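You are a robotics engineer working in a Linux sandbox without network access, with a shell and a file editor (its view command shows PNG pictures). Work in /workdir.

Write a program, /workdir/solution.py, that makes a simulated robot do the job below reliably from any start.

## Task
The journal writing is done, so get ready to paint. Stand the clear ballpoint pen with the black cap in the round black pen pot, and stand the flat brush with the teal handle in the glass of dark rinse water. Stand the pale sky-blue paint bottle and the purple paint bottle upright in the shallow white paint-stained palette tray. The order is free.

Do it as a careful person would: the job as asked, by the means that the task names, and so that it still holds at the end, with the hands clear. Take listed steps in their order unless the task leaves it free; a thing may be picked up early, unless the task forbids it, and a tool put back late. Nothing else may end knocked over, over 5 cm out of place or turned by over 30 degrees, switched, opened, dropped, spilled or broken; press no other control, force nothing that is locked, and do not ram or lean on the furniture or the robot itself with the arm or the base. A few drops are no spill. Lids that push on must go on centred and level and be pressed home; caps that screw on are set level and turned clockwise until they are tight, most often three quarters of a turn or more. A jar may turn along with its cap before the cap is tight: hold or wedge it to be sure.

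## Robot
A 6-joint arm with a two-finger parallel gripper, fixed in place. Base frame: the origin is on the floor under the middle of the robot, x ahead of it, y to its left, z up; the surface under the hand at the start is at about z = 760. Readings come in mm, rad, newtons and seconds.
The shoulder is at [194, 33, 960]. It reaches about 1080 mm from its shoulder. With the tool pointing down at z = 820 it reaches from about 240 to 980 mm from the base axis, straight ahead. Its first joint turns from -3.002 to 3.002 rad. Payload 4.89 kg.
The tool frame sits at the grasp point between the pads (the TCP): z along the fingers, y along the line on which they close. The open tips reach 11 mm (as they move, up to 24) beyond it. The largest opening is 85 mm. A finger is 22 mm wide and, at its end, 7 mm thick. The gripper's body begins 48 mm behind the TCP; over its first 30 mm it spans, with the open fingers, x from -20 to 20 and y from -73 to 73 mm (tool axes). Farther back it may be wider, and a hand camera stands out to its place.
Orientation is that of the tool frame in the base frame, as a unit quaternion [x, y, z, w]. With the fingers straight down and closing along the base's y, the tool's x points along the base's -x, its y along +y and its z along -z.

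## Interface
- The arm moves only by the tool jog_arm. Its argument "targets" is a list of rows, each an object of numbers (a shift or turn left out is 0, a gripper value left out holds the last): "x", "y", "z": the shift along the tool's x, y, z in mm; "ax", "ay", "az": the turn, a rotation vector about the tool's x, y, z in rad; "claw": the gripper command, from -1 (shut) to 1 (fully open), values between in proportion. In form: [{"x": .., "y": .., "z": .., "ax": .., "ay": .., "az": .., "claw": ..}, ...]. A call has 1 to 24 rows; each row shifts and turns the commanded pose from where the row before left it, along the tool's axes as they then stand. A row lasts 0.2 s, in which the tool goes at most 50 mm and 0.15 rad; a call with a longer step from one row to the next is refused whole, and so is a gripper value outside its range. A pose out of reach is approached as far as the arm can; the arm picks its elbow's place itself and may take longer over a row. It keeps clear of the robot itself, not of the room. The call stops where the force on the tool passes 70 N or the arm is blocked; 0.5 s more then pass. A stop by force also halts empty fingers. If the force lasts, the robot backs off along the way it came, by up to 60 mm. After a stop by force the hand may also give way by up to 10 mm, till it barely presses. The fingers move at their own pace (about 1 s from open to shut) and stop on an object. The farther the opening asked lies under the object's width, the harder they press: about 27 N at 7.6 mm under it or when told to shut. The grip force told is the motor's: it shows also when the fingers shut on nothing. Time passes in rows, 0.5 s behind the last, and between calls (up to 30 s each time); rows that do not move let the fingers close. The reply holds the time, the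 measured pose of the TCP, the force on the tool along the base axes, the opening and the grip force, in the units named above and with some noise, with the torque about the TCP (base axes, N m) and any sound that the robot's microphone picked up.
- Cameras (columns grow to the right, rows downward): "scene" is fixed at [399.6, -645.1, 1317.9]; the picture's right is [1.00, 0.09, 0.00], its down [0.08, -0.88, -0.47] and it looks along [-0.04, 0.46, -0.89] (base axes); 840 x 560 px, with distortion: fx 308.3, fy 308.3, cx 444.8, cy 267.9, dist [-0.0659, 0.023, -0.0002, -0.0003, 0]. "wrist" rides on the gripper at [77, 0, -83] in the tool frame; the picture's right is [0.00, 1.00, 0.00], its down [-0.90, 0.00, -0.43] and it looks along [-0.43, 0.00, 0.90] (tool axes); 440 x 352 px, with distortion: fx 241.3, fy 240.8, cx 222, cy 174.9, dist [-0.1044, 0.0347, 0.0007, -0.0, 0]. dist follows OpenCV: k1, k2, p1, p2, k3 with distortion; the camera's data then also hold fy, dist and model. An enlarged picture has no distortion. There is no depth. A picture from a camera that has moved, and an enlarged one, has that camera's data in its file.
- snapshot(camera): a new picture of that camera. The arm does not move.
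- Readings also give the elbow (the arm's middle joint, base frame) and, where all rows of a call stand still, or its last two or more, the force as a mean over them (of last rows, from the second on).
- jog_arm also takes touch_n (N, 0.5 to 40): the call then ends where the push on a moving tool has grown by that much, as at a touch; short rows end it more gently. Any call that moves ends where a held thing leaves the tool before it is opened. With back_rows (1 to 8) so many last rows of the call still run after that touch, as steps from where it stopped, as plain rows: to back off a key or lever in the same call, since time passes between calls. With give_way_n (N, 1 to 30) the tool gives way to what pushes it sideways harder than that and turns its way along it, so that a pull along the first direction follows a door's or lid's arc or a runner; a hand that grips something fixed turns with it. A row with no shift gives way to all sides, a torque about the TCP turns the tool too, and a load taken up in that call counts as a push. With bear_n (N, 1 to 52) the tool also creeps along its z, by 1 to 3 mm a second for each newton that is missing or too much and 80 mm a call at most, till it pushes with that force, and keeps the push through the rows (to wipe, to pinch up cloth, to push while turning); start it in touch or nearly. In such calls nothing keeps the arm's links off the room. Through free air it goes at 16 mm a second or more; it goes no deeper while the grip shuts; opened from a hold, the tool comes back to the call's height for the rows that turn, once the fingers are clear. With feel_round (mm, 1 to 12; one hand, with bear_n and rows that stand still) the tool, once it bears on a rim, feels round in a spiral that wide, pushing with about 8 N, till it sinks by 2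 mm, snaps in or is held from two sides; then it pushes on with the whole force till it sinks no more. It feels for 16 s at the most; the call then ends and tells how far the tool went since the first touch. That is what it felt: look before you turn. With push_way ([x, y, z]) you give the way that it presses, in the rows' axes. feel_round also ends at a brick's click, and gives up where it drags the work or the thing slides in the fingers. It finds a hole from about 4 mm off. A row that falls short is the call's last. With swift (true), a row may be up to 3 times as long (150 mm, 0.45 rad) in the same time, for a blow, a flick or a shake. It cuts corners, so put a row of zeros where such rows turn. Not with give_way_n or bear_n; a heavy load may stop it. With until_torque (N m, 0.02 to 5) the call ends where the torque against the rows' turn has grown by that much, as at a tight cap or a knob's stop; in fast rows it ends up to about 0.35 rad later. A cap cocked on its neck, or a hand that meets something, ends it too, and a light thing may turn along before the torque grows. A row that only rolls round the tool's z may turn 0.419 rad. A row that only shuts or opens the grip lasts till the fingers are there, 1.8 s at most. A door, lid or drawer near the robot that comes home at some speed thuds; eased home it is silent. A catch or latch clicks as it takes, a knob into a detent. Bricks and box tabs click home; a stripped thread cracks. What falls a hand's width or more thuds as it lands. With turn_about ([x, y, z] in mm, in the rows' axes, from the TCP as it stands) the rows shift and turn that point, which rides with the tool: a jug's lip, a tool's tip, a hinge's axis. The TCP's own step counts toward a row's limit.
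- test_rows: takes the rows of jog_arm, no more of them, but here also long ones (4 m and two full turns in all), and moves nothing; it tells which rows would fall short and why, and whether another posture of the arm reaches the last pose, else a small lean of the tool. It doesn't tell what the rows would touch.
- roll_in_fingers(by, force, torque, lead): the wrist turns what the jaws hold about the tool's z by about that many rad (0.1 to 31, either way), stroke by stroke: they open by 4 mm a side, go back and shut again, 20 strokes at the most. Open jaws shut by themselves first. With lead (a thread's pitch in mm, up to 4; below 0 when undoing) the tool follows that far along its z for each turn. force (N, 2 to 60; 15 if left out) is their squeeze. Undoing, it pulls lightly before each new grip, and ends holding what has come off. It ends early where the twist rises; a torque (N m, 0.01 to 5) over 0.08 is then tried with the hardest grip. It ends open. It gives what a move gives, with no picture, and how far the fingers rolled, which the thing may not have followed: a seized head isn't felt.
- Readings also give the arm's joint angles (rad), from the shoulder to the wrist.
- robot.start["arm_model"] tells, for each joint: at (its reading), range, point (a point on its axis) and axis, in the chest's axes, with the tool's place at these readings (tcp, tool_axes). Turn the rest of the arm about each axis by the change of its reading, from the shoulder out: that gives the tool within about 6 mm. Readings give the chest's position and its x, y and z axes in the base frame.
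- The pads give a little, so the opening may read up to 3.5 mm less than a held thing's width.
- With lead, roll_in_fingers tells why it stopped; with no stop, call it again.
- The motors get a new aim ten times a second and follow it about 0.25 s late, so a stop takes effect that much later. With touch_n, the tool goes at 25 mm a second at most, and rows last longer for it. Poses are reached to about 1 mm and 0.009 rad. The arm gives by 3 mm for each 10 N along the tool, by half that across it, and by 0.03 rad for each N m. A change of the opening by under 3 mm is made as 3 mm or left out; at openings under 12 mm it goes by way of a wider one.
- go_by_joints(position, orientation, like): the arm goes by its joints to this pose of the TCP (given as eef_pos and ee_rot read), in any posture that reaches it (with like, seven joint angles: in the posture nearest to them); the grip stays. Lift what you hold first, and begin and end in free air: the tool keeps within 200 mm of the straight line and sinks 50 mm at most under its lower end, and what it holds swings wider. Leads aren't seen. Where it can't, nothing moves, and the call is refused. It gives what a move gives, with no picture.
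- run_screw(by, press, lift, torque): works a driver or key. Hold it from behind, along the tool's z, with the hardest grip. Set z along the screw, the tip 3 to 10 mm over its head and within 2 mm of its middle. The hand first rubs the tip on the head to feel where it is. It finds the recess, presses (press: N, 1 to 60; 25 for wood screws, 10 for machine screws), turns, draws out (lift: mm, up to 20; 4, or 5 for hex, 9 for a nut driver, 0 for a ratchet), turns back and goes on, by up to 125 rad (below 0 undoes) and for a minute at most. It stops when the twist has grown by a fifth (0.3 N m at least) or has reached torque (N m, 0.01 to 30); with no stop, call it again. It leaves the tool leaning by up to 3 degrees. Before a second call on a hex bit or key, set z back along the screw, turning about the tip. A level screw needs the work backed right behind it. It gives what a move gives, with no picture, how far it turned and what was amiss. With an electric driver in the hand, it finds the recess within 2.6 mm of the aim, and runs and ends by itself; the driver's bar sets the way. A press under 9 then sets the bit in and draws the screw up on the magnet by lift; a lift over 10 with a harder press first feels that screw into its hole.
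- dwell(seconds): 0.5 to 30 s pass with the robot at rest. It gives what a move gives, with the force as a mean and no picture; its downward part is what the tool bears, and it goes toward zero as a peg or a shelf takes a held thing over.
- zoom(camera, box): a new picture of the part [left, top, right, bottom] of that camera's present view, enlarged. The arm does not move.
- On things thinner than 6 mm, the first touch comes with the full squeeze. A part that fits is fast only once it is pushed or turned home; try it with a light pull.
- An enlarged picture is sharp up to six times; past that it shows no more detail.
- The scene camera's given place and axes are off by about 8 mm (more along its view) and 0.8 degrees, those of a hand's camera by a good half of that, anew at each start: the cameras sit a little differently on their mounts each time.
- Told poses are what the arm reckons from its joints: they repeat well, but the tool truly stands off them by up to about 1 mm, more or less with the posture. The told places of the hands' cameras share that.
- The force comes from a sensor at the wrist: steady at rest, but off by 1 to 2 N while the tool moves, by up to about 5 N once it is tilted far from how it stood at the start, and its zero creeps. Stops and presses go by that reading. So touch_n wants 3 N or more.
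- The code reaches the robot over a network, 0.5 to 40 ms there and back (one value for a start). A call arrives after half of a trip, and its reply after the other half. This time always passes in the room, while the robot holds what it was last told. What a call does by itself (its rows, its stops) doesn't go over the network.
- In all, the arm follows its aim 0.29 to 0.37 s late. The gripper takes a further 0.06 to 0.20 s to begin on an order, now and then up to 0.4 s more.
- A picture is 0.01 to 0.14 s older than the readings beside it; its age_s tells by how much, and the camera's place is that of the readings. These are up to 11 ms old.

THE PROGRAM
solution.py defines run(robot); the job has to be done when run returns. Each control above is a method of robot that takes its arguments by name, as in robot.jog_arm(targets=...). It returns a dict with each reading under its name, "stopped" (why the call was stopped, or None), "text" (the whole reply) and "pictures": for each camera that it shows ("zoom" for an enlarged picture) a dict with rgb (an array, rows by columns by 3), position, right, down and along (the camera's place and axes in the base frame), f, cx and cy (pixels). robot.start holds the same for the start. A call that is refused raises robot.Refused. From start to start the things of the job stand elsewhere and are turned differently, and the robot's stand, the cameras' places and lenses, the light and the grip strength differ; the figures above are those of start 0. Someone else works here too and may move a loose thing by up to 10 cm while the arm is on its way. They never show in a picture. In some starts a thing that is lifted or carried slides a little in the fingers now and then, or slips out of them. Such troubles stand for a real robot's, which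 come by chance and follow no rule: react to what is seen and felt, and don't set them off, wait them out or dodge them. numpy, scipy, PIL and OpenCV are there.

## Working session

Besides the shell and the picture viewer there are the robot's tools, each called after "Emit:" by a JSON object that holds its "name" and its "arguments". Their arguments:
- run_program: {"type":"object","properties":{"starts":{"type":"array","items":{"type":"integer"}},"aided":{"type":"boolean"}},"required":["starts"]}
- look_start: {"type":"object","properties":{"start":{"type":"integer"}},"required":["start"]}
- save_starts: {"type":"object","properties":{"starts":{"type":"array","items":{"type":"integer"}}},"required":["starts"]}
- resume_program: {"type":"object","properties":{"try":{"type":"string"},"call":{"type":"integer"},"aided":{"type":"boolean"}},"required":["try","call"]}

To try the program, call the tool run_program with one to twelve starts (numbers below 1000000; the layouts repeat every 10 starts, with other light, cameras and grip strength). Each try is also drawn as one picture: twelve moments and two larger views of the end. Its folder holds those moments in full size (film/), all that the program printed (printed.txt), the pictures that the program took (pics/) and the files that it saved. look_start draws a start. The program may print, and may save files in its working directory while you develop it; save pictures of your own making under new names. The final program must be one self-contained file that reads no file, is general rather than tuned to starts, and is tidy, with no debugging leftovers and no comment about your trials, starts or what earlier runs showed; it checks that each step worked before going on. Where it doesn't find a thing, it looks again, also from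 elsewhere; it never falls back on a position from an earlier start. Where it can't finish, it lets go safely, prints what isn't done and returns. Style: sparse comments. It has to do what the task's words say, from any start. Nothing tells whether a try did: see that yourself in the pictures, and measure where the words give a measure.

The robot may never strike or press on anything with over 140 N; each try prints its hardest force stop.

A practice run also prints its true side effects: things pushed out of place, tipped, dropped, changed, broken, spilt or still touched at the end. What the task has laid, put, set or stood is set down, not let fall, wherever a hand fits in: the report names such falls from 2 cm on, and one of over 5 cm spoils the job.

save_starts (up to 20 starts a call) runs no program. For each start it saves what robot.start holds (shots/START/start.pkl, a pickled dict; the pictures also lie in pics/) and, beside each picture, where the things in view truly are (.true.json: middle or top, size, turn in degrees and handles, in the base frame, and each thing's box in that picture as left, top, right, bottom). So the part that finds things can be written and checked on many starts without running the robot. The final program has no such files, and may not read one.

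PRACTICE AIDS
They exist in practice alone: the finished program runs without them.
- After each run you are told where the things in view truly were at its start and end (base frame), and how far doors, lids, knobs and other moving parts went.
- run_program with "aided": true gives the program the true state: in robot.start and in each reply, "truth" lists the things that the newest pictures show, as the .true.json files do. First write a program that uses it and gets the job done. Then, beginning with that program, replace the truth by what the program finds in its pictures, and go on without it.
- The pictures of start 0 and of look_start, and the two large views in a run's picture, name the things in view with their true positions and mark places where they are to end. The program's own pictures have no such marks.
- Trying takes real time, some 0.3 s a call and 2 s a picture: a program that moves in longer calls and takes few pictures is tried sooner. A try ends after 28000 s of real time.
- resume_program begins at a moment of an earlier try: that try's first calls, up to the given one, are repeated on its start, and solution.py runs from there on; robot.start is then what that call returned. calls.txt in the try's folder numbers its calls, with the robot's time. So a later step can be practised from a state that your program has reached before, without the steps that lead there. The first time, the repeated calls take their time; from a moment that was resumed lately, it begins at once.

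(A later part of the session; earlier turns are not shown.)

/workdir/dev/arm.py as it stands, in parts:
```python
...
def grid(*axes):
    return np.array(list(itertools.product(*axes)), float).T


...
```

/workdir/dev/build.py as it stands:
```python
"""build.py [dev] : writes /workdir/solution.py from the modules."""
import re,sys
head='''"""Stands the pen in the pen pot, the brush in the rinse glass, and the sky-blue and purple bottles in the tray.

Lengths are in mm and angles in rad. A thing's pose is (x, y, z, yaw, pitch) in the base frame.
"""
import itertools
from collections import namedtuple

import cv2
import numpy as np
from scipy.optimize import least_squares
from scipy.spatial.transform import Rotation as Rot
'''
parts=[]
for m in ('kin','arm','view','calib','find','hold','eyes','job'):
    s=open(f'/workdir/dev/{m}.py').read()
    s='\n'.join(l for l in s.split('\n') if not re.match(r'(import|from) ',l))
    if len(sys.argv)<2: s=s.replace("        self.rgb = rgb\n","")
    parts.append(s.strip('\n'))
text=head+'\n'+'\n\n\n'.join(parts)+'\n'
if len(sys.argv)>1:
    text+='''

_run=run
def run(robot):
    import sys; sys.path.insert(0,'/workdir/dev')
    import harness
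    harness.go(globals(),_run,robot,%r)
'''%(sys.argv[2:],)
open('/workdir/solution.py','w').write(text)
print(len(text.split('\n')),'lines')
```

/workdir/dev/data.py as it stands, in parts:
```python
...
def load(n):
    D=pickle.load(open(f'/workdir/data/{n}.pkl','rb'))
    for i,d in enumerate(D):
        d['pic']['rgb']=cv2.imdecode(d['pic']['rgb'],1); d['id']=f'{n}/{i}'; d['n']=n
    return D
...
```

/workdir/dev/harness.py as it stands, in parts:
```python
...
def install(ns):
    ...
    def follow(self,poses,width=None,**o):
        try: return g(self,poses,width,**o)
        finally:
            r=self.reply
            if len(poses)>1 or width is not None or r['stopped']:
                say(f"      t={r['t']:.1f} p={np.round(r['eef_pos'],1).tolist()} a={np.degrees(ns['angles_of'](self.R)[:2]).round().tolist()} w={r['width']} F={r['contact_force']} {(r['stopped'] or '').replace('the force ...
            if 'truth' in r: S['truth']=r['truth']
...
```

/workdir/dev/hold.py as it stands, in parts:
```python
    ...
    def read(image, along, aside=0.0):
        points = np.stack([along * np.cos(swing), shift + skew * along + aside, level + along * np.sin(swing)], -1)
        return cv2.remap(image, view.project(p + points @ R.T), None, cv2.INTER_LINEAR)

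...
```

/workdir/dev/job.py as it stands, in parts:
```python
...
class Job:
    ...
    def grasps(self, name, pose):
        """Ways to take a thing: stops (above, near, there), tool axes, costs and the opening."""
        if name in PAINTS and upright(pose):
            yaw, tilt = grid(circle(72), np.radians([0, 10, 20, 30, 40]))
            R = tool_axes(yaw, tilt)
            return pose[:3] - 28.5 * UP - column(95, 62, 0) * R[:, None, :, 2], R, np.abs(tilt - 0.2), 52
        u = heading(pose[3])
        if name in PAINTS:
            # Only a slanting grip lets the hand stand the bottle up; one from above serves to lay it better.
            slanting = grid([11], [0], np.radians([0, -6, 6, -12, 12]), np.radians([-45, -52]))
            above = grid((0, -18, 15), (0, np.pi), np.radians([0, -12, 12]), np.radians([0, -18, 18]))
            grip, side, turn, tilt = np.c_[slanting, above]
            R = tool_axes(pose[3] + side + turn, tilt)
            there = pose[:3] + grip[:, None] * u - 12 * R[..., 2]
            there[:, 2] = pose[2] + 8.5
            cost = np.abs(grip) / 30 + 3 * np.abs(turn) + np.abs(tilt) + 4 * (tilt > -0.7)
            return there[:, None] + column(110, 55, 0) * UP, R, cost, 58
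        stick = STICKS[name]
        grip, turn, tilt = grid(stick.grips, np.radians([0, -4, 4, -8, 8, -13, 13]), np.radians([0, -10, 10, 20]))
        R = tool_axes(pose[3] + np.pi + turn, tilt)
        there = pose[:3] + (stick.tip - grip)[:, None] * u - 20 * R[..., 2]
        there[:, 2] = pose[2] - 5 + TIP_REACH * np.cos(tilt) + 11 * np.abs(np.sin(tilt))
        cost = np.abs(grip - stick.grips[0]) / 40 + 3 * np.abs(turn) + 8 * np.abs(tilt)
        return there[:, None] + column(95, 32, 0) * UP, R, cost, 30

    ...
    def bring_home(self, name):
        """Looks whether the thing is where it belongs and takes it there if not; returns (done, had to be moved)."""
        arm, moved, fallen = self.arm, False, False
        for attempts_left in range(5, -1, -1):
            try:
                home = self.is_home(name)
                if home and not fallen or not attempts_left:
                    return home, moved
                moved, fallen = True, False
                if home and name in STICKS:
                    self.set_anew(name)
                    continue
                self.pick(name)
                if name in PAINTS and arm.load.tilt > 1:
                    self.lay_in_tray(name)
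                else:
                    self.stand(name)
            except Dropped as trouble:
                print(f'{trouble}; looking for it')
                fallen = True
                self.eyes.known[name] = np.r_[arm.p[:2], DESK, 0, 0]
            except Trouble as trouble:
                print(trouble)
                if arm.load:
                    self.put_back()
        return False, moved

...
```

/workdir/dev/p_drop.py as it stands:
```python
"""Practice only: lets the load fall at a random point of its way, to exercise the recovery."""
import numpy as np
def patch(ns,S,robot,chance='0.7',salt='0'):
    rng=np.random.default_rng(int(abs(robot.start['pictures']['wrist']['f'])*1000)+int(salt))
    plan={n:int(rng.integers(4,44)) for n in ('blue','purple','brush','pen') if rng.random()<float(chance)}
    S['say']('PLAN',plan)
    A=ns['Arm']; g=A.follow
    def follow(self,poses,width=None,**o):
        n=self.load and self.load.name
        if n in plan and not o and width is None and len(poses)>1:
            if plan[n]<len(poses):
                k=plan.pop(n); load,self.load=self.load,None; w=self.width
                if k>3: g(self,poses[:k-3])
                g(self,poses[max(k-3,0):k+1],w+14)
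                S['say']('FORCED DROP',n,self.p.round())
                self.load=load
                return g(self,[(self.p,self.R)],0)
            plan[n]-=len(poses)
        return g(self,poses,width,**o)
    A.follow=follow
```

```bash
cd /workdir/runs; for r in 022_start233 022_start236 022_start230; do echo == $r; grep -E "PLAN|FORCED|>> (pick|stand|lay|set_anew)|!!|locate \((blue|purple)\)" $r/log.txt | cut -c1-150 | awk '!seen[$0]++' | head -32; done
```

```text
== 022_start233
PLAN {'blue': 61.147528976000416, 'purple': 33.86009372151616, 'brush': 28.089073720662732, 'pen': 42.64764833301892}
   locate (blue) -> ([872.2, 203.5, 851.5, 0.0, 90.0] _)
>> pick (blue)
   locate (blue) -> ([872.5, 203.4, 851.5, 0.0, 90.0] _)
>> stand_bottle (blue [382.4, 81.5, 777.0, 259.6, 0.0] False)
FORCED DROP blue 61
  !! stand_bottle (blue [382.4, 81.5, 777.0, 259.6, 0.0] False) Dropped('the blue was let go')
   locate (blue) -> ([376.8, 110.4, 851.5, 0.0, 90.0] _)
   locate (blue) -> ([376.4, 110.9, 851.5, 0.0, 90.0] _)
>> stand_bottle (blue [382.9, 81.3, 777.0, 259.3, 0.0] False)
   locate (blue) -> ([389.4, 118.9, 851.5, 0.0, 90.0] _)
   locate (purple) -> ([898.1, 181.8, 851.5, 0.0, 90.0] _)
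>> pick (purple)
   locate (purple) -> ([897.8, 181.4, 851.5, 0.0, 90.0] _)
>> stand_bottle (purple [380.7, 81.7, 777.0, 259.3, 0.0] False)
FORCED DROP purple 34
  !! stand_bottle (purple [380.7, 81.7, 777.0, 259.3, 0.0] False) Dropped('the purple was let go')
   locate (purple) -> ([373.0, 43.3, 851.5, 0.0, 90.0] _)
   locate (purple) -> ([372.9, 43.8, 851.5, 0.0, 90.0] _)
>> stand_bottle (purple [382.5, 81.2, 777.0, 259.4, 0.0] False)
   locate (purple) -> ([375.8, 43.8, 851.5, 0.0, 90.0] _)
>> pick (brush)
>> stand_stick (brush [511.4, -117.8, 840.0, 0.0, 90.0] False)
FORCED DROP brush 28
  !! stand_stick (brush [511.4, -117.8, 840.0, 0.0, 90.0] False) Dropped('the brush was let go')
>> set_anew (brush)
>> pick (pen)
>> stand_stick (pen [537.5, -467.1, 857.0, 0.0, 90.0] False)
FORCED DROP pen 43
  !! stand_stick (pen [537.5, -467.1, 857.0, 0.0, 90.0] False) Dropped('the pen was let go')
>> set_anew (pen)
   locate (blue) -> ([389.2, 118.8, 851.5, 0.0, 90.0] _)
== 022_start236
PLAN {'blue': 61.147528976000416, 'purple': 33.86009372151616, 'brush': 28.089073720662732, 'pen': 42.64764833301892}
   locate (blue) -> ([872.0, 253.0, 851.5, 0.0, 90.0] _)
>> pick (blue)
   locate (blue) -> ([872.6, 253.0, 851.5, 0.0, 90.0] _)
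>> stand_bottle (blue [381.9, -21.4, 777.0, 93.8, 0.0] False)
FORCED DROP blue 61
  !! stand_bottle (blue [381.9, -21.4, 777.0, 93.8, 0.0] False) Dropped('the blue was let go')
   locate (blue) -> ([361.8, -110.1, 780.0, 257.4, 0.0] _)
   locate (blue) -> ([363.3, -108.9, 780.0, 256.4, 0.0] _)
>> stand_bottle (blue [381.7, -21.0, 777.0, 273.8, 0.0] False)
   locate (blue) -> ([383.7, -66.8, 851.5, 0.0, 90.0] _)
   locate (purple) -> ([899.2, 228.4, 851.5, 0.0, 90.0] _)
>> pick (purple)
   locate (purple) -> ([899.4, 228.4, 851.5, 0.0, 90.0] _)
>> stand_bottle (purple [377.2, -23.9, 777.0, 274.0, 0.0] False)
FORCED DROP purple 34
  !! stand_bottle (purple [377.2, -23.9, 777.0, 274.0, 0.0] False) Dropped('the purple was let go')
   locate (purple) -> ([376.5, 15.0, 851.5, 0.0, 90.0] _)
   locate (purple) -> ([376.6, 14.8, 851.5, 0.0, 90.0] _)
>> stand_bottle (purple [381.3, -23.9, 777.0, 93.7, 0.0] False)
   locate (purple) -> ([380.5, 14.8, 851.5, 0.0, 90.0] _)
>> pick (brush)
>> stand_stick (brush [539.7, -70.2, 840.0, 0.0, 90.0] False)
FORCED DROP brush 28
  !! stand_stick (brush [539.7, -70.2, 840.0, 0.0, 90.0] False) Dropped('the brush was let go')
>> set_anew (brush)
>> pick (pen)
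>> stand_stick (pen [440.2, -504.5, 857.0, 0.0, 90.0] False)
FORCED DROP pen 43
  !! stand_stick (pen [440.2, -504.5, 857.0, 0.0, 90.0] False) Dropped('the pen was let go')
>> set_anew (pen)
   locate (blue) -> ([382.8, -66.0, 851.5, 0.0, 90.0] _)
== 022_start230
PLAN {'blue': 61.147528976000416, 'purple': 33.86009372151616, 'brush': 28.089073720662732, 'pen': 42.64764833301892}
   locate (blue) -> ([866.7, -439.4, 851.5, 0.0, 90.0] _)
>> pick (blue)
   locate (blue) -> ([866.8, -439.3, 851.5, 0.0, 90.0] _)
>> stand_bottle (blue [605.9, -57.4, 777.0, 68.2, 0.0] False)
FORCED DROP blue 61
  !! stand_bottle (blue [605.9, -57.4, 777.0, 68.2, 0.0] False) Dropped('the blue was let go')
   locate (blue) -> ([628.9, -9.6, 851.5, 0.0, 90.0] _)
   locate (blue) -> ([628.5, -9.4, 851.5, 0.0, 90.0] _)
>> stand_bottle (blue [605.9, -57.3, 777.0, 248.3, 0.0] False)
   locate (blue) -> ([619.4, -22.4, 851.5, 0.0, 90.0] _)
   locate (purple) -> ([869.8, -473.8, 851.5, 0.0, 90.0] _)
>> pick (purple)
   locate (purple) -> ([870.0, -473.6, 851.5, 0.0, 90.0] _)
>> stand_bottle (purple [605.9, -57.9, 777.0, 67.7, 0.0] False)
FORCED DROP purple 34
  !! stand_bottle (purple [605.9, -57.9, 777.0, 67.7, 0.0] False) Dropped('the purple was let go')
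   locate (purple) -> ([588.0, -86.7, 851.5, 0.0, 90.0] _)
   locate (purple) -> ([587.4, -87.5, 851.5, 0.0, 90.0] _)
>> stand_bottle (purple [606.3, -56.9, 777.0, 68.3, 0.0] False)
   locate (purple) -> ([592.8, -91.0, 851.5, 0.0, 90.0] _)
>> pick (brush)
>> stand_stick (brush [423.9, -341.0, 840.0, 0.0, 90.0] False)
FORCED DROP brush 28
  !! stand_stick (brush [423.9, -341.0, 840.0, 0.0, 90.0] False) Dropped('the brush was let go')
>> set_anew (brush)
>> pick (pen)
>> stand_stick (pen [160.7, -468.2, 857.0, 0.0, 90.0] False)
FORCED DROP pen 43
  !! stand_stick (pen [160.7, -468.2, 857.0, 0.0, 90.0] False) Dropped('the pen was let go')
>> set_anew (pen)
   locate (blue) -> ([619.3, -22.2, 851.5, 0.0, 90.0] _)
```

```bash
cd /workdir/runs; awk '/FORCED DROP blue/{f=1} /is_home \(purple\)/{f=0} f' 022_start239/log.txt | grep -v -E "examine|real " | cut -c1-170 | head -120
```

```text
FORCED DROP blue 61
      t=113.5 p=[396.9, 239.5, 935.3] a=[-95.0, 10.0] w=63.9 F=[0.0, -0.6, 0.3]  
  !! stand_bottle (blue [360.8, 246.1, 777.0, 158.0, 0.0] False) Dropped('the blue was let go')
>> is_home (blue)
      t=115.7 p=[394.3, 203.4, 966.6] a=[-53.0, -14.0] w=84.8 F=[0.2, 0.3, 0.8]  
   locate (tray) -> ([361.0, 246.4, 777.0, 158.3, 0.0] _)
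      t=117.9 p=[429.8, 195.4, 965.0] a=[-53.0, -14.0] w=84.8 F=[-0.3, 0.3, 1.0]  
   locate (blue) -> ([415.0, 283.2, 780.0, 68.8, 0.0] _)
   is_home (blue) -> False
>> pick (blue)
      t=120.3 p=[448.0, 240.4, 965.2] a=[-53.0, -14.0] w=84.8 F=[0.1, -0.7, 0.9]  
   locate (blue) -> ([413.6, 279.9, 780.0, 67.8, 0.0] _)
      t=124.0 p=[406.7, 262.9, 899.0] a=[-112.0, -0.0] w=84.8 F=[0.6, 0.2, 0.8]  
   follow_up blue (0.78 [411.3, 272.7, 780.0, 72.9, 0.0]) ok
      t=126.6 p=[406.6, 255.6, 898.9] a=[-107.0, -0.0] w=58.0 F=[0.3, 0.7, 0.2]  
      t=129.5 p=[406.8, 255.7, 843.6] a=[-107.0, -0.0] w=58.0 F=[0.3, 0.5, 1.2]  
   follow_up blue (0.75 [411.0, 274.0, 780.0, 72.1, 0.0]) ok
      t=133.4 p=[404.8, 255.5, 802.9] a=[-107.0, -0.0] w=58.0 F=[0.3, 0.2, 1.2]  
      t=137.3 p=[404.9, 255.6, 783.2] a=[-107.0, -0.0] w=58.0 F=[0.4, 0.0, 1.3] stopped in row 17: TOUCH 
      t=139.5 p=[404.7, 255.8, 788.7] a=[-107.0, -0.0] w=34.3 F=[0.3, 0.1, 0.0]  
      t=140.8 p=[405.2, 255.8, 848.1] a=[-107.0, -0.0] w=0.0 F=[0.6, -0.1, -0.3] stopped in row 4: the held thing left the tool 
  !! pick (blue) Dropped('the blue slipped out of the fingers')
>> is_home (blue)
      t=143.7 p=[394.1, 203.8, 965.9] a=[-53.0, -14.0] w=85.2 F=[0.2, 0.1, 0.5]  
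   locate (tray) -> ([361.0, 246.6, 777.0, 338.4, 0.0] _)
      t=146.2 p=[438.5, 212.7, 965.3] a=[-53.0, -14.0] w=85.2 F=[0.3, -0.1, 1.0]  
   locate (blue) -> ([414.0, 277.8, 780.0, 71.6, 0.0] _)
   is_home (blue) -> False
>> pick (blue)
      t=148.3 p=[447.3, 234.8, 966.8] a=[-53.0, -14.0] w=85.2 F=[0.1, -0.4, 1.5]  
   locate (blue) -> ([413.3, 277.5, 780.0, 70.0, 0.0] _)
      t=152.1 p=[407.0, 261.2, 898.3] a=[-110.0, -0.0] w=85.2 F=[0.7, 0.0, 0.9]  
   follow_up blue (0.71 [410.9, 273.0, 780.0, 75.8, 0.0]) ok
      t=154.7 p=[406.7, 254.8, 898.5] a=[-104.0, -0.0] w=58.5 F=[0.3, 0.6, 0.3]  
      t=157.6 p=[406.4, 255.0, 843.6] a=[-104.0, -0.0] w=58.5 F=[0.7, 0.4, 0.6]  
   follow_up blue (0.72 [411.2, 272.3, 780.0, 74.5, 0.0]) ok
      t=161.4 p=[406.6, 256.0, 801.5] a=[-104.0, -0.0] w=58.5 F=[0.6, 0.3, 0.8]  
      t=165.2 p=[406.5, 255.8, 783.4] a=[-104.0, -0.0] w=58.5 F=[0.4, 0.7, 1.6] stopped in row 16: TOUCH 
      t=168.3 p=[406.5, 255.8, 788.3] a=[-104.0, -0.0] w=34.3 F=[0.4, 0.0, 0.4]  
      t=169.7 p=[407.0, 256.0, 848.5] a=[-104.0, 0.0] w=13.9 F=[0.5, 0.1, 0.8] stopped in row 4: the held thing left the tool 
  !! pick (blue) Dropped('the blue slipped out of the fingers')
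>> is_home (blue)
      t=172.3 p=[393.8, 203.7, 966.2] a=[-53.0, -14.0] w=85.2 F=[0.4, -0.1, 0.7]  
   locate (tray) -> ([361.0, 246.3, 777.0, 158.5, 0.0] _)
      t=174.7 p=[440.6, 212.3, 965.3] a=[-53.0, -14.0] w=85.2 F=[-0.5, -0.5, 1.4]  
   locate (blue) -> ([414.3, 270.3, 780.0, 74.8, 0.0] _)
   is_home (blue) -> False
>> pick (blue)
      t=177.0 p=[447.6, 227.2, 965.7] a=[-53.0, -14.0] w=85.2 F=[0.3, -0.4, 1.0]  
   locate (blue) -> ([413.9, 269.5, 780.0, 75.2, 0.0] _)
      t=180.7 p=[414.2, 269.9, 898.6] a=[-105.0, -0.0] w=85.2 F=[0.6, -0.3, 1.5]  
   follow_up blue (0.66 [411.8, 266.2, 780.0, 75.8, 0.0]) ok
      t=183.3 p=[411.6, 265.5, 898.7] a=[-104.0, -0.0] w=58.5 F=[0.7, 0.1, 0.9]  
      t=186.2 p=[411.8, 265.9, 843.7] a=[-104.0, -0.0] w=58.5 F=[0.4, 0.1, 0.9]  
   follow_up blue (0.51 [412.2, 267.3, 780.0, 74.3, 0.0]) ok
      t=190.1 p=[411.9, 265.8, 801.7] a=[-104.0, -0.0] w=58.5 F=[0.4, -0.2, 0.9]  
      t=193.9 p=[412.3, 265.7, 783.2] a=[-104.0, -0.0] w=58.5 F=[0.5, 0.0, 1.5] stopped in row 16: TOUCH 
      t=196.3 p=[412.2, 265.9, 788.4] a=[-104.0, -0.0] w=34.3 F=[0.7, 0.0, 0.6]  
      t=197.8 p=[412.4, 265.7, 848.6] a=[-104.0, -0.0] w=34.3 F=[0.6, 0.0, -0.7]  
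   pick (blue) -> None
  !! locate (tray) Trouble('there is no way for the arm')
>> put_back ()
      t=202.5 p=[412.2, 265.9, 788.5] a=[-104.0, -0.0] w=34.3 F=[0.8, 0.0, 2.2] stopped in row 16: TOUCH 
      t=203.8 p=[412.1, 265.9, 788.5] a=[-104.0, -0.0] w=54.7 F=[0.6, 0.3, 1.0]  
      t=205.3 p=[411.9, 265.9, 853.3] a=[-104.0, -0.0] w=54.7 F=[0.9, -0.1, 0.0]  
   put_back () -> None
>> is_home (blue)
      t=207.8 p=[393.8, 202.9, 965.7] a=[-53.0, -14.0] w=85.2 F=[0.4, 0.0, 1.0]  
   locate (tray) -> ([360.8, 246.6, 777.0, 338.4, 0.0] _)
      t=210.2 p=[445.3, 223.9, 965.4] a=[-53.0, -14.0] w=85.2 F=[0.4, -0.7, 1.0]  
   locate (blue) -> ([415.0, 269.0, 780.0, 74.4, 0.0] _)
   is_home (blue) -> False
>> pick (blue)
      t=212.4 p=[448.3, 225.8, 966.0] a=[-53.0, -14.0] w=85.2 F=[-0.4, -0.6, 0.8]  
   locate (blue) -> ([415.1, 269.4, 780.0, 74.1, 0.0] _)
      t=215.9 p=[415.4, 269.5, 898.6] a=[-106.0, -0.0] w=85.2 F=[0.7, 0.1, 0.9]  
   follow_up blue (0.67 [413.3, 264.8, 780.0, 78.2, 0.0]) ok
      t=218.4 p=[412.8, 265.2, 898.5] a=[-102.0, -0.0] w=58.5 F=[0.3, 0.0, 1.0]  
      t=221.4 p=[413.2, 265.4, 843.0] a=[-102.0, -0.0] w=58.5 F=[0.4, -0.3, 1.3]  
   follow_up blue (0.52 [413.8, 267.0, 780.0, 75.3, 0.0]) ok
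      t=225.2 p=[412.9, 265.1, 802.5] a=[-102.0, -0.0] w=58.5 F=[0.5, -0.3, 1.2]  
      t=229.0 p=[413.6, 265.3, 783.4] a=[-102.0, 0.0] w=58.5 F=[0.8, -0.2, 2.4] stopped in row 16: TOUCH 
      t=231.4 p=[413.3, 265.1, 788.2] a=[-102.0, 0.0] w=34.3 F=[1.1, -0.1, 1.1]  
      t=232.9 p=[413.4, 265.2, 848.7] a=[-102.0, 0.0] w=34.3 F=[0.4, 0.0, -0.1]  
   pick (blue) -> None
  !! locate (tray) Trouble('there is no way for the arm')
>> put_back ()
      t=237.6 p=[413.2, 265.2, 788.3] a=[-102.0, 0.0] w=34.3 F=[1.5, 0.0, 1.7] stopped in row 16: TOUCH 
      t=238.9 p=[413.2, 265.2, 788.3] a=[-102.0, 0.0] w=54.7 F=[0.9, -0.3, 1.1]  
      t=240.4 p=[413.1, 265.0, 852.9] a=[-102.0, 0.0] w=54.7 F=[1.0, 0.2, 0.2]  
   put_back () -> None
>> is_home (blue)
      t=243.0 p=[394.9, 202.8, 966.1] a=[-53.0, -14.0] w=85.2 F=[0.2, -0.1, 0.8]  
   locate (tray) -> ([361.3, 246.7, 777.0, 158.4, 0.0] _)
      t=245.5 p=[445.7, 221.5, 965.6] a=[-53.0, -14.0] w=85.2 F=[-0.1, -0.5, 0.8]  
   locate (blue) -> ([416.7, 269.8, 780.0, 76.9, 0.0] _)
   is_home (blue) -> False
```

```bash
cd /workdir/runs; for r in 022_start233 022_start230; do echo == $r; awk '/>> stand_bottle \(blue/{f=1} /is_home \(purple\)/{f=0} f' $r/log.txt | grep -E "t=|FORCED|>> " | cut -c1-130 | head -24; done;  awk '/>> set_anew/{f=1} /set_anew.*->/{f=0} f' 022_start233/log.txt | cut -c1-130; awk '/FORCED DROP blue/{f=1} /is_home \(purple\)/{g=1} g&&/>> pick \(blue/{h=1} h' 022_start239/log.txt | grep -E "t=|>> |!!|locate \(blue" | cut -c1-130 | head -40
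```

```text
== 022_start233
>> stand_bottle (blue [382.4, 81.5, 777.0, 259.6, 0.0] False)
      t=108.0 p=[389.6, 119.3, 939.0] a=[-85.0, 10.0] w=33.1 F=[0.5, 0.1, -0.1]  
      t=109.2 p=[389.9, 119.0, 884.4] a=[-85.0, 10.0] w=33.1 F=[0.8, 0.1, 0.0]  
      t=110.4 p=[389.9, 119.1, 885.5] a=[-85.0, 10.0] w=62.8 F=[0.9, 0.1, 1.0]  
FORCED DROP blue 61
      t=111.5 p=[388.5, 127.6, 933.8] a=[-85.0, 10.0] w=62.8 F=[0.2, -0.2, 0.4]  
>> is_home (blue)
      t=113.3 p=[415.3, 38.6, 965.1] a=[-53.0, -14.0] w=84.6 F=[0.4, 0.9, 0.8]  
      t=115.3 p=[410.9, 67.0, 966.3] a=[-53.0, -14.0] w=84.6 F=[-0.4, -0.1, 0.6]  
>> pick (blue)
      t=117.3 p=[410.3, 67.9, 966.1] a=[-53.0, -14.0] w=84.6 F=[0.0, -0.1, 0.4]  
      t=120.2 p=[375.2, 126.5, 916.3] a=[-88.0, 10.0] w=84.6 F=[0.7, 0.7, 0.9]  
      t=122.5 p=[377.3, 127.9, 916.3] a=[-88.0, 10.0] w=51.9 F=[0.8, -0.1, 0.8]  
      t=124.6 p=[377.4, 122.6, 884.2] a=[-88.0, 10.0] w=51.9 F=[0.7, 0.8, 1.2]  
      t=128.7 p=[378.4, 110.4, 822.9] a=[-88.0, 10.0] w=51.9 F=[0.5, -0.2, 1.0]  
      t=129.9 p=[378.4, 110.4, 822.9] a=[-88.0, 10.0] w=33.9 F=[0.9, -0.3, 0.7]  
      t=131.3 p=[378.0, 110.3, 883.1] a=[-88.0, 10.0] w=33.9 F=[1.6, 0.9, -1.0]  
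      t=134.2 p=[470.2, 42.4, 967.3] a=[-83.0, -13.0] w=33.9 F=[0.4, -0.4, -0.3]  
>> stand_bottle (blue [382.9, 81.3, 777.0, 259.3, 0.0] False)
      t=138.0 p=[389.8, 118.2, 938.9] a=[-85.0, 10.0] w=33.9 F=[0.2, 0.1, 0.7]  
      t=142.2 p=[389.7, 117.3, 851.4] a=[-85.0, 10.0] w=33.9 F=[1.1, 0.9, 0.6]  
      t=146.4 p=[389.3, 118.2, 823.1] a=[-85.0, 10.0] w=33.9 F=[1.0, 0.8, 2.3] stopped in row 14: TOUCH 
      t=147.6 p=[389.3, 118.2, 823.1] a=[-85.0, 10.0] w=55.8 F=[0.2, 0.4, 1.7]  
      t=149.0 p=[388.3, 129.9, 887.3] a=[-85.0, 10.0] w=55.8 F=[0.4, 0.5, 0.1]  
== 022_start230
>> stand_bottle (blue [605.9, -57.4, 777.0, 68.2, 0.0] False)
      t=109.2 p=[620.6, -21.8, 939.2] a=[15.0, 10.0] w=34.0 F=[0.1, -0.2, 0.2]  
      t=110.5 p=[621.0, -21.7, 884.9] a=[15.0, 10.0] w=34.0 F=[-1.2, -0.3, -0.2]  
      t=112.0 p=[621.0, -21.7, 884.9] a=[15.0, 10.0] w=64.4 F=[-0.9, -0.2, 0.3]  
FORCED DROP blue 61
      t=113.1 p=[611.7, -24.2, 934.4] a=[15.0, 10.0] w=64.4 F=[-0.3, -0.2, -0.5]  
>> is_home (blue)
      t=115.0 p=[637.9, -14.6, 966.3] a=[52.0, -14.0] w=85.1 F=[-0.3, 0.1, 0.2]  
      t=117.4 p=[663.0, 33.9, 965.3] a=[52.0, -14.0] w=85.1 F=[-0.4, -0.5, -0.4]  
>> pick (blue)
      t=119.5 p=[662.0, 33.8, 965.4] a=[52.0, -14.0] w=85.1 F=[-0.8, -0.3, 0.1]  
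      t=122.2 p=[619.2, -23.7, 917.0] a=[58.0, 10.0] w=85.1 F=[-0.1, -0.4, 0.0]  
      t=124.7 p=[620.6, -22.8, 916.2] a=[58.0, 10.0] w=52.4 F=[0.1, 0.2, 0.1]  
      t=126.8 p=[623.2, -17.9, 884.5] a=[58.0, 10.0] w=52.4 F=[-1.0, 0.4, -0.3]  
      t=131.0 p=[629.4, -9.1, 822.7] a=[58.0, 10.0] w=52.4 F=[-0.7, -0.6, -0.4]  
      t=132.3 p=[629.4, -9.1, 822.7] a=[58.0, 10.0] w=34.7 F=[-0.7, -0.5, -0.3]  
      t=133.8 p=[629.1, -9.1, 882.6] a=[58.0, 10.0] w=34.7 F=[-1.3, -0.3, -1.3]  
      t=137.7 p=[595.3, -154.5, 967.0] a=[-38.0, -13.0] w=34.7 F=[-1.0, -0.7, -1.4]  
>> stand_bottle (blue [605.9, -57.3, 777.0, 248.3, 0.0] False)
      t=140.8 p=[620.1, -22.0, 938.4] a=[-45.0, 10.0] w=34.7 F=[0.2, 0.5, 0.5]  
      t=145.1 p=[621.3, -23.1, 851.2] a=[-45.0, 10.0] w=34.7 F=[0.2, 0.3, 0.2]  
      t=149.4 p=[620.1, -22.4, 822.9] a=[-45.0, 10.0] w=34.7 F=[0.6, -0.5, 0.7] stopped in row 14: TOUCH 
      t=150.7 p=[620.0, -22.4, 822.9] a=[-45.0, 10.0] w=54.7 F=[0.8, -0.5, 0.1]  
      t=152.2 p=[611.8, -14.5, 886.9] a=[-45.0, 10.0] w=54.7 F=[0.0, -0.5, -0.2]  
>> set_anew (brush)
      t=281.4 p=[540.5, -39.0, 987.7] a=[64.0, -0.0] w=84.6 F=[0.0, 0.1, 0.0]  
      t=282.8 p=[540.5, -39.0, 987.7] a=[64.0, -0.0] w=49.9 F=[-0.5, -0.1, -0.1]  
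      t=286.5 p=[540.5, -39.0, 912.5] a=[64.0, -0.0] w=49.9 F=[0.9, -0.4, 0.9]  
      t=288.1 p=[540.7, -39.0, 912.8] a=[64.0, -0.0] w=6.6 F=[1.5, -0.3, 1.2]  
      t=289.5 p=[539.9, -38.6, 942.8] a=[64.0, -0.0] w=6.6 F=[0.5, -0.1, -0.2]  
      t=294.3 p=[540.3, -38.7, 914.3] a=[64.0, -0.0] w=6.6 F=[1.0, -0.6, 0.9] stopped in row 21: TOUCH 
      t=295.7 p=[540.1, -38.6, 914.2] a=[64.0, -0.0] w=50.3 F=[0.7, 0.1, 1.0]  
      t=297.1 p=[540.1, -38.5, 980.1] a=[64.0, -0.0] w=50.3 F=[0.5, -0.3, 0.4]  
>> set_anew (pen)
      t=366.2 p=[488.2, -477.7, 964.9] a=[-162.0, -0.0] w=84.6 F=[0.2, -0.8, 1.6]  
      t=367.6 p=[488.2, -477.6, 964.9] a=[-162.0, -0.0] w=49.5 F=[0.7, -0.3, 1.4]  
      t=371.2 p=[489.0, -479.4, 891.9] a=[-162.0, -0.0] w=49.5 F=[0.7, -0.5, 1.0]  
      t=372.9 p=[489.0, -479.4, 891.9] a=[-162.0, -0.0] w=12.1 F=[0.4, -0.1, 1.2]  
      t=374.1 p=[488.0, -478.7, 921.2] a=[-162.0, -0.0] w=12.1 F=[0.5, -0.4, -0.3]  
      t=379.1 p=[488.1, -478.6, 891.3] a=[-162.0, 0.0] w=12.1 F=[0.9, 0.2, 1.3] stopped in row 22: TOUCH 
      t=380.5 p=[488.1, -478.7, 891.2] a=[-162.0, 0.0] w=49.9 F=[0.2, 0.2, 0.8]  
      t=381.9 p=[488.0, -478.3, 956.0] a=[-162.0, 0.0] w=49.9 F=[0.1, -0.4, -0.6]  
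>> pick (blue)
      t=509.4 p=[423.1, 323.9, 972.9] a=[83.0, -14.0] w=84.8 F=[0.4, -1.1, -0.2]  
   locate (blue) -> ([416.2, 269.2, 780.0, 77.1, 0.0] _)
      t=512.6 p=[416.3, 269.0, 898.3] a=[65.0, -0.0] w=84.8 F=[0.9, -0.6, 0.3]  
      t=515.2 p=[418.1, 276.5, 898.1] a=[67.0, -0.0] w=58.0 F=[0.6, -0.5, 0.2]  
      t=518.1 p=[418.2, 276.6, 843.2] a=[67.0, -0.0] w=58.0 F=[1.0, -0.1, 0.5]  
      t=522.0 p=[417.5, 275.5, 802.8] a=[67.0, -0.0] w=58.0 F=[0.9, -0.2, 0.3]  
      t=525.9 p=[417.7, 275.7, 783.4] a=[67.0, -0.0] w=58.0 F=[0.7, 0.0, 0.8] stopped in row 17: TOUCH 
      t=528.3 p=[417.7, 275.5, 789.0] a=[67.0, -0.0] w=34.3 F=[0.7, -0.3, 0.0]  
      t=529.8 p=[417.5, 275.7, 848.2] a=[67.0, -0.0] w=34.3 F=[0.8, 0.1, -0.7]  
>> lay_in_tray (blue)
      t=534.4 p=[405.5, 226.4, 897.5] a=[24.0, -0.0] w=34.0 F=[0.7, -0.4, 0.1]  
      t=541.7 p=[406.0, 226.8, 788.7] a=[25.0, -0.0] w=34.0 F=[1.1, 0.0, -0.7] stopped in row 6: TOUCH 
      t=543.0 p=[406.0, 226.8, 788.8] a=[25.0, -0.0] w=55.3 F=[0.8, -0.1, 0.3]  
      t=544.5 p=[405.7, 226.7, 854.3] a=[25.0, -0.0] w=55.3 F=[0.4, 0.2, -0.4]  
>> is_home (blue)
      t=547.0 p=[381.3, 295.8, 972.9] a=[67.0, -14.0] w=85.2 F=[0.5, -0.8, 0.2]  
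      t=549.5 p=[427.2, 277.8, 972.3] a=[67.0, -14.0] w=85.2 F=[-0.2, -1.1, 0.6]  
   locate (blue) -> ([404.7, 229.6, 780.0, 24.9, 0.0] _)
>> pick (blue)
      t=551.6 p=[425.5, 279.4, 972.3] a=[67.0, -14.0] w=85.2 F=[0.6, -1.1, 0.4]  
   locate (blue) -> ([404.8, 229.8, 780.0, 24.4, 0.0] _)
      t=555.5 p=[422.8, 238.8, 898.5] a=[24.0, -45.0] w=85.2 F=[-0.7, -2.9, 2.8]  
      t=558.1 p=[422.5, 239.0, 898.1] a=[25.0, -45.0] w=58.0 F=[-0.6, -2.8, 3.1]  
      t=561.0 p=[422.2, 238.9, 844.0] a=[25.0, -45.0] w=58.0 F=[-1.1, -3.0, 3.0]  
      t=564.8 p=[422.3, 238.8, 801.5] a=[25.0, -45.0] w=58.0 F=[-0.9, -3.0, 3.1]  
      t=568.2 p=[422.4, 239.2, 785.4] a=[26.0, -45.0] w=58.5 F=[-1.0, -3.0, 3.4] stopped in row 14: TOUCH 
      t=570.6 p=[422.3, 239.1, 790.6] a=[26.0, -45.0] w=34.9 F=[-0.6, -2.7, 2.4]  
      t=572.1 p=[422.2, 239.3, 850.1] a=[26.0, -45.0] w=34.9 F=[-0.8, -3.2, 1.8]  
      t=577.4 p=[384.2, 95.0, 1023.5] a=[142.0, 22.0] w=34.9 F=[0.3, -0.3, 0.6]  
      t=587.3 p=[514.7, 269.8, 1024.8] a=[-128.0, 22.0] w=34.9 F=[-0.5, -1.4, 0.2]  
>> stand_bottle (blue [363.2, 252.2, 777.0, 337.2, 0.0] False)
      t=598.0 p=[405.3, 232.9, 942.5] a=[145.0, 45.0] w=34.9 F=[0.2, -1.3, 2.3]  
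      t=602.3 p=[405.9, 232.9, 856.0] a=[145.0, 45.0] w=34.9 F=[-0.6, -1.7, 2.8]  
      t=606.5 p=[405.7, 232.8, 829.4] a=[145.0, 45.0] w=34.9 F=[-0.2, -1.7, 3.6] stopped in row 13: TOUCH 
      t=607.8 p=[405.7, 232.8, 829.4] a=[145.0, 45.0] w=55.3 F=[-0.3, -1.7, 2.9]  
      t=609.3 p=[443.0, 206.3, 875.4] a=[145.0, 45.0] w=55.3 F=[-0.7, -1.3, 2.3]  
>> is_home (blue)
      t=612.2 p=[320.5, 284.5, 972.7] a=[142.0, -14.0] w=85.2 F=[2.2, 0.6, 0.1]  
      t=614.5 p=[353.7, 273.3, 972.1] a=[142.0, -14.0] w=85.2 F=[1.0, 0.9, -0.4]  
```

```bash
cd /workdir/runs; grep -n -E " 13[0-9]\.| 14[01]\." 022_start239/calls.txt | cut -c1-200 | head -20; head -3 022_start239/calls.txt | cut -c1-200; grep -n "real " 022_start239/log.txt | sed -n 24,36p | cut -c1-60 | tr '\n' ';'
```

```text
105:105 130.4 s jog_arm
106:106 130.4 s snapshot
107:107 133.4 s jog_arm
108:108 137.3 s jog_arm
109:109 138.2 s jog_arm
110:110 139.5 s jog_arm
111:111 140.8 s jog_arm
112:112 140.9 s test_rows
1 0.1 s test_rows
2 3.0 s jog_arm
3 3.9 s jog_arm
79:      #23 real 214s ;83:      #24 real 219s ;89:      #25 real 224s ;93:      #26 real 234s ;97:      #27 real 242s ;106:      #28 real 266s ;110:      #29 real 270s ;116:      #30 real 276s ;120:      #31 real 284s ;124:      #32 real 295s ;133:      #33 real 322s ;137:      #34 real 329s ;143:      #35 real 333s ;
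```

```bash
cd /workdir; cat > solution.py <<'E'
import cv2, numpy as np
def run(robot):
    ims=[]
    for k in range(6):
        ims.append(robot.snapshot(camera='wrist')['pictures']['wrist']['rgb'])
        r=robot.jog_arm(targets=[{'z':-4}]*3)
        print(r['eef_pos'],r['width'],r['gripper_force'],r['contact_force'],r['stopped'])
    ims=[(255*(i/255.)**0.7).astype(np.uint8)[...,::-1] for i in ims]
    cv2.imwrite('lift.png',np.vstack([np.hstack(ims[:3]),np.hstack(ims[3:])]))
E
```

```text
(no output)
```

Emit:
{"name": "resume_program", "arguments": {"try": "022_start239", "call": 110, "aided": true}}

```text
start 239: the program ran to its end; ended at 148 s after 12 calls; force stops 0; side effects: blue paint tipped; blue paint was dropped, not set down; paint bottle was let fall 5 cm into its place; picture: runs/023_start239/film.png
truly, at the start (base frame, mm): ballpoint pen middle [624.0, -261.0, 768.0], turned -130.0 degrees; pen pot middle [418.0, -598.0, 809.0], turned -79.0 degrees; flat brush middle [474.0, -198.0, 765.0], turned 78.0 degrees; rinse glass middle [456.0, -27.0, 800.0], turned 55.0 degrees; paint bottle middle [823.0, 253.0, 807.0], turned 82.0 degrees; palette tray top [361.0, 246.0, 764.0], turned -22.0 degrees; paint bottle middle [849.0, 230.0, 807.0], turned -28.0 degrees; pen cap middle [581.0, -315.0, 769.0], turned -130.0 degrees; paint towel middle [700.0, -379.0, 774.0], its own corners [[645.0, -281.0, 766.0], [640.0, -290.0, 772.0], [627.0, -292.0, 776.0], [652.0, -282.0, 783.0]], 27% lying open
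truly, at the end (base frame, mm): ballpoint pen middle [624.0, -261.0, 768.0], turned -130.0 degrees; pen pot middle [418.0, -598.0, 809.0], turned -79.0 degrees; rinse glass middle [456.0, -27.0, 800.0], turned 55.0 degrees; paint bottle middle [413.0, 280.0, 791.0], turned 18.0 degrees; palette tray top [361.0, 248.0, 764.0], turned -22.0 degrees; paint bottle middle [849.0, 230.0, 807.0], turned -28.0 degrees; paint bottle cap middle [425.0, 318.0, 801.0], turned 18.0 degrees; blue paint flip lid middle [428.0, 328.0, 803.0], turned to -0.0 degrees (shut 0.0, open 150.0); palette tray middle [361.0, 248.0, 769.0], turned -22.0 degrees; pebble picture offcut middle [550.0, 315.0, 764.0], its own corners [[532.0, 327.0, 764.0], [529.0, 311.0, 764.0], [568.0, 303.0, 763.0], [571.0, 319.0, 764.0]], 100% lying open; cream paper sheet middle [592.0, 362.0, 763.0], its own corners [[521.0, 427.0, 763.0], [514.0, 307.0, 763.0], [663.0, 298.0, 763.0], [671.0, 418.0, 763.0]], 100% lying open; night picture middle [605.0, 359.0, 764.0], its own corners [[585.0, 393.0, 764.0], [575.0, 334.0, 764.0], [624.0, 325.0, 764.0], [635.0, 384.0, 764.0]], 100% lying open; tree picture middle [647.0, 342.0, 765.0], its own corners [[672.0, 411.0, 764.0], [573.0, 335.0, 764.0], [622.0, 272.0, 763.0], [721.0, 348.0, 766.0]], 100% lying open; lake picture middle [698.0, 346.0, 765.0], its own corners [[705.0, 403.0, 764.0], [642.0, 332.0, 764.0], [690.0, 289.0, 764.0], [754.0, 359.0, 764.0]], 100% lying open; grey paper scrap middle [703.0, 345.0, 764.0], its own corners [[671.0, 396.0, 764.0], [665.0, 297.0, 764.0], [735.0, 293.0, 764.0], [741.0, 393.0, 764.0]], 100% lying open; white paper sheet middle [728.0, 347.0, 763.0], its own corners [[686.0, 426.0, 763.0], [651.0, 301.0, 764.0], [771.0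, 267.0, 763.0], [806.0, 392.0, 763.0]], 100% lying open
truly, parts that move: journal front pages turns from 0 (shut) to 183 (open) degrees: 180.8 at the start, 180.8 to 180.8 on the way, 180.8 at the end; written journal page turns from 0 (shut) to 181 (open) degrees: -0 at the start, -0 to -0 on the way, -0 at the end; pink clip jaw turns from 0 (shut) to 34 (open) degrees: 11.9 at the start, 11.9 to 11.9 on the way, 11.9 at the end; blue paint flip lid turns from 0 (shut) to 150 (open) degrees: -0 at the start, -0 to 0.3 on the way, -0 at the end; purple paint flip lid turns from 0 (shut) to 150 (open) degrees: -0 at the start, -0 to -0 on the way, -0 at the end; pink paint flip lid turns from 0 (shut) to 150 (open) degrees: -0 at the start, -0 to -0 on the way, -0 at the end; stamp case lid turns from 0 (shut) to 175 (open) degrees: -0 at the start, -0 to -0 on the way, -0 at the end; blue clip jaw turns from 0 (shut) to 34 (open) degrees: -0 at the start, -0 to -0 on the way, -0 at the end
[405.0, 255.8, 800.1] 34.9 10.7 [0.5, 0.0, 1.0] None
[405.3, 255.8, 811.9] 34.9 22.2 [0.4, 0.0, -0.5] None
[405.5, 255.4, 828.5] 0.0 13.3 [0.4, -1.9, 7.3] stopped in row 3: the held thing left the tool; the commanded pose is now the measured one
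[405.1, 255.3, 837.4] 0.0 18.8 [0.1, 0.1, 0.7] stopped in row 3: the held thing left the tool; the commanded pose is now the measured one
[405.4, 255.5, 849.3] 0.0 18.4 [1.0, 0.2, 0.4] None
[405.0, 255.3, 861.9] 0.0 18.9 [0.3, 0.2, 0.2] None
```

View /workdir/runs/023_start239/lift.png

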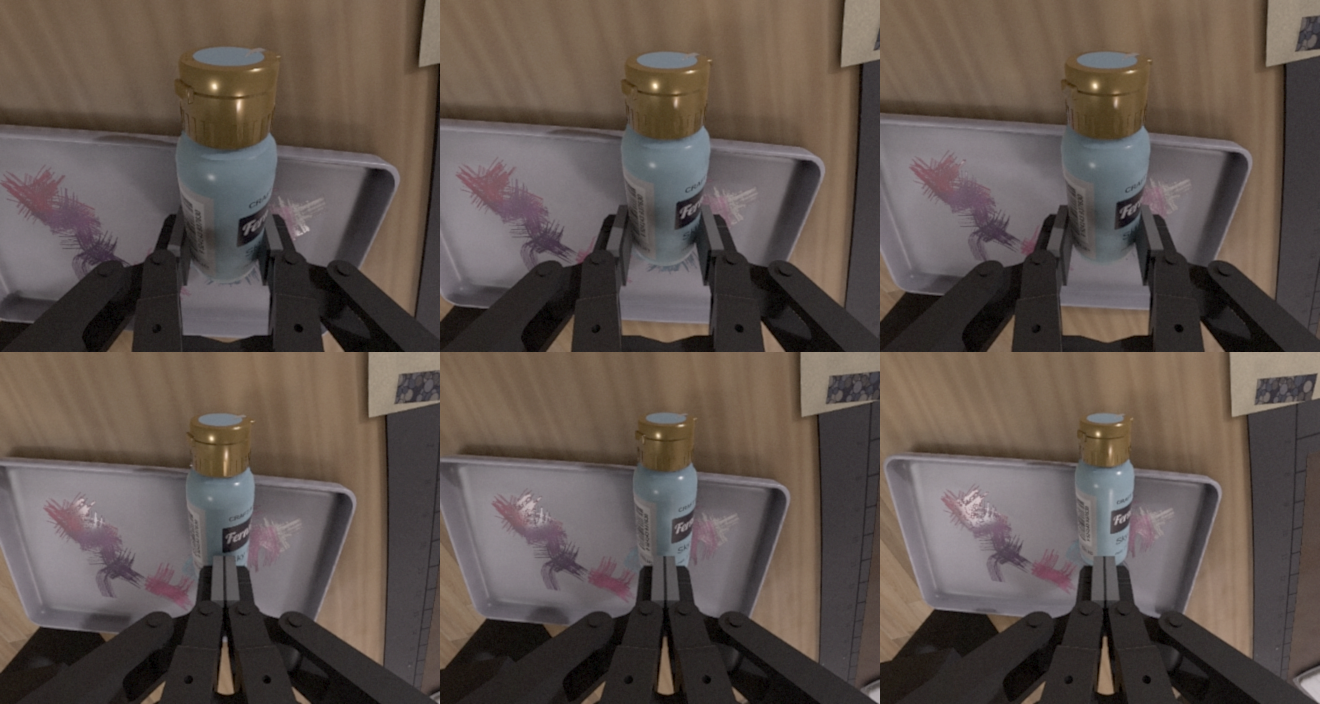

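```bash
cd /workdir; cat > solution.py <<'E'
def run(robot):
    print(robot.start['gripper_force'],robot.start['width'])
    for k in range(3):
        r=robot.jog_arm(targets=[{}]); print('still',r['width'],r['gripper_force'],r['contact_force'])
    for k in range(6):
        r=robot.jog_arm(targets=[{'z':-4}]*3)
        print(r['eef_pos'],r['width'],r['gripper_force'],r['contact_force'],r['stopped'])
E
```

```text
(no output)
```

Emit:
{"name": "resume_program", "arguments": {"try": "022_start239", "call": 110}}

```text
start 239: the program ran to its end; ended at 150 s after 9 calls; force stops 0; side effects: blue paint tipped; blue paint is still touched; picture: runs/024_start239/film.png
truly, at the start (base frame, mm): ballpoint pen middle [624.0, -261.0, 768.0], turned -130.0 degrees; pen pot middle [418.0, -598.0, 809.0], turned -79.0 degrees; flat brush middle [474.0, -198.0, 765.0], turned 78.0 degrees; rinse glass middle [456.0, -27.0, 800.0], turned 55.0 degrees; paint bottle middle [823.0, 253.0, 807.0], turned 82.0 degrees; palette tray top [361.0, 246.0, 764.0], turned -22.0 degrees; paint bottle middle [849.0, 230.0, 807.0], turned -28.0 degrees; pen cap middle [581.0, -315.0, 769.0], turned -130.0 degrees; paint towel middle [700.0, -379.0, 774.0], its own corners [[645.0, -281.0, 766.0], [640.0, -290.0, 772.0], [627.0, -292.0, 776.0], [652.0, -282.0, 783.0]], 27% lying open
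truly, at the end (base frame, mm): ballpoint pen middle [624.0, -261.0, 768.0], turned -130.0 degrees; pen pot middle [418.0, -598.0, 809.0], turned -79.0 degrees; rinse glass middle [456.0, -27.0, 800.0], turned 55.0 degrees; paint bottle middle [414.0, 284.0, 864.0], turned 24.0 degrees; palette tray top [361.0, 247.0, 764.0], turned -22.0 degrees; paint bottle middle [849.0, 230.0, 807.0], turned -28.0 degrees; paint bottle cap middle [425.0, 322.0, 875.0], turned 24.0 degrees; blue paint flip lid middle [429.0, 332.0, 878.0], turned to -0.0 degrees (shut 0.0, open 150.0); palette tray middle [361.0, 247.0, 769.0], turned -22.0 degrees; pebble picture offcut middle [550.0, 315.0, 764.0], its own corners [[532.0, 327.0, 764.0], [529.0, 311.0, 764.0], [568.0, 303.0, 763.0], [571.0, 319.0, 764.0]], 100% lying open; cream paper sheet middle [592.0, 362.0, 763.0], its own corners [[521.0, 427.0, 763.0], [514.0, 307.0, 763.0], [663.0, 298.0, 763.0], [671.0, 418.0, 763.0]], 100% lying open; night picture middle [605.0, 359.0, 764.0], its own corners [[585.0, 393.0, 764.0], [575.0, 334.0, 764.0], [624.0, 325.0, 764.0], [635.0, 384.0, 764.0]], 100% lying open; tree picture middle [647.0, 342.0, 765.0], its own corners [[672.0, 411.0, 764.0], [573.0, 335.0, 764.0], [622.0, 272.0, 763.0], [721.0, 348.0, 766.0]], 100% lying open; lake picture middle [698.0, 346.0, 765.0], its own corners [[705.0, 403.0, 764.0], [642.0, 332.0, 764.0], [690.0, 289.0, 764.0], [754.0, 359.0, 764.0]], 100% lying open; grey paper scrap middle [703.0, 345.0, 764.0], its own corners [[671.0, 396.0, 764.0], [665.0, 297.0, 764.0], [735.0, 293.0, 764.0], [741.0, 393.0, 764.0]], 100% lying open; white paper sheet middle [728.0, 347.0, 763.0], its own corners [[686.0, 426.0, 763.0], [651.0, 301.0, 764.0], [771.0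, 267.0, 763.0], [806.0, 392.0, 763.0]], 100% lying open
truly, parts that move: blue paint flip lid turns from 0 (shut) to 150 (open) degrees: -0 at the start, -0 to -0 on the way, -0 at the end
22.5 34.3
still 34.3 22.7 [0.5, -0.2, -0.2]
still 34.3 23.5 [0.2, -0.2, 0.0]
still 34.3 22.7 [0.3, -0.1, -0.2]
[405.6, 256.2, 800.2] 34.3 23.0 [0.3, 0.5, -0.2] None
[405.8, 256.1, 812.4] 34.3 22.7 [0.3, 0.6, -0.6] None
[404.6, 255.8, 824.3] 34.3 22.6 [0.1, -0.1, -0.6] None
[405.2, 255.9, 836.7] 34.3 23.1 [0.5, 0.6, -0.7] None
[405.4, 256.1, 848.3] 34.3 22.6 [0.3, 0.1, -0.6] None
[405.0, 256.0, 860.3] 34.3 22.6 [0.5, 0.3, -0.7] None
```

```bash
cd /workdir/dev; python - <<'E'
s=open('job.py').read()
s=s.replace("grid((0, -18, 15), (0, np.pi)","grid((3, -6, 13), (0, np.pi)").replace("cost = np.abs(grip) / 30 + 3","cost = np.abs(grip - 3) / 30 + 3")
s=s.replace("arm.load.tilt > 1:","abs(arm.load.tilt) > 1:")
open('job.py','w').write(s)
s=open('p_drop.py').read()
s=s.replace("int(abs(robot.start['pictures']['wrist']['f'])*1000)","int(abs(np.sum(robot.start['pictures']['scene']['position']))*10)+int(robot.start['pictures']['scene']['rgb'].sum())").replace("w+14)","w+30)")
open('p_drop.py','w').write(s)
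s=open('harness.py').read()
s=s.replace("w={r['width']} F=","w={r['width']} g={r['gripper_force']} F=")
open('harness.py','w').write(s)
E
export OMP_NUM_THREADS=1 OPENBLAS_NUM_THREADS=1; python mc.py; python build.py dev p_drop 0.75 0
```

```text
blue [1. 1.]
purple [0.99 0.99]
brush [0.9875 0.9875]
pen [0.9925 0.9925]
1229 lines
```

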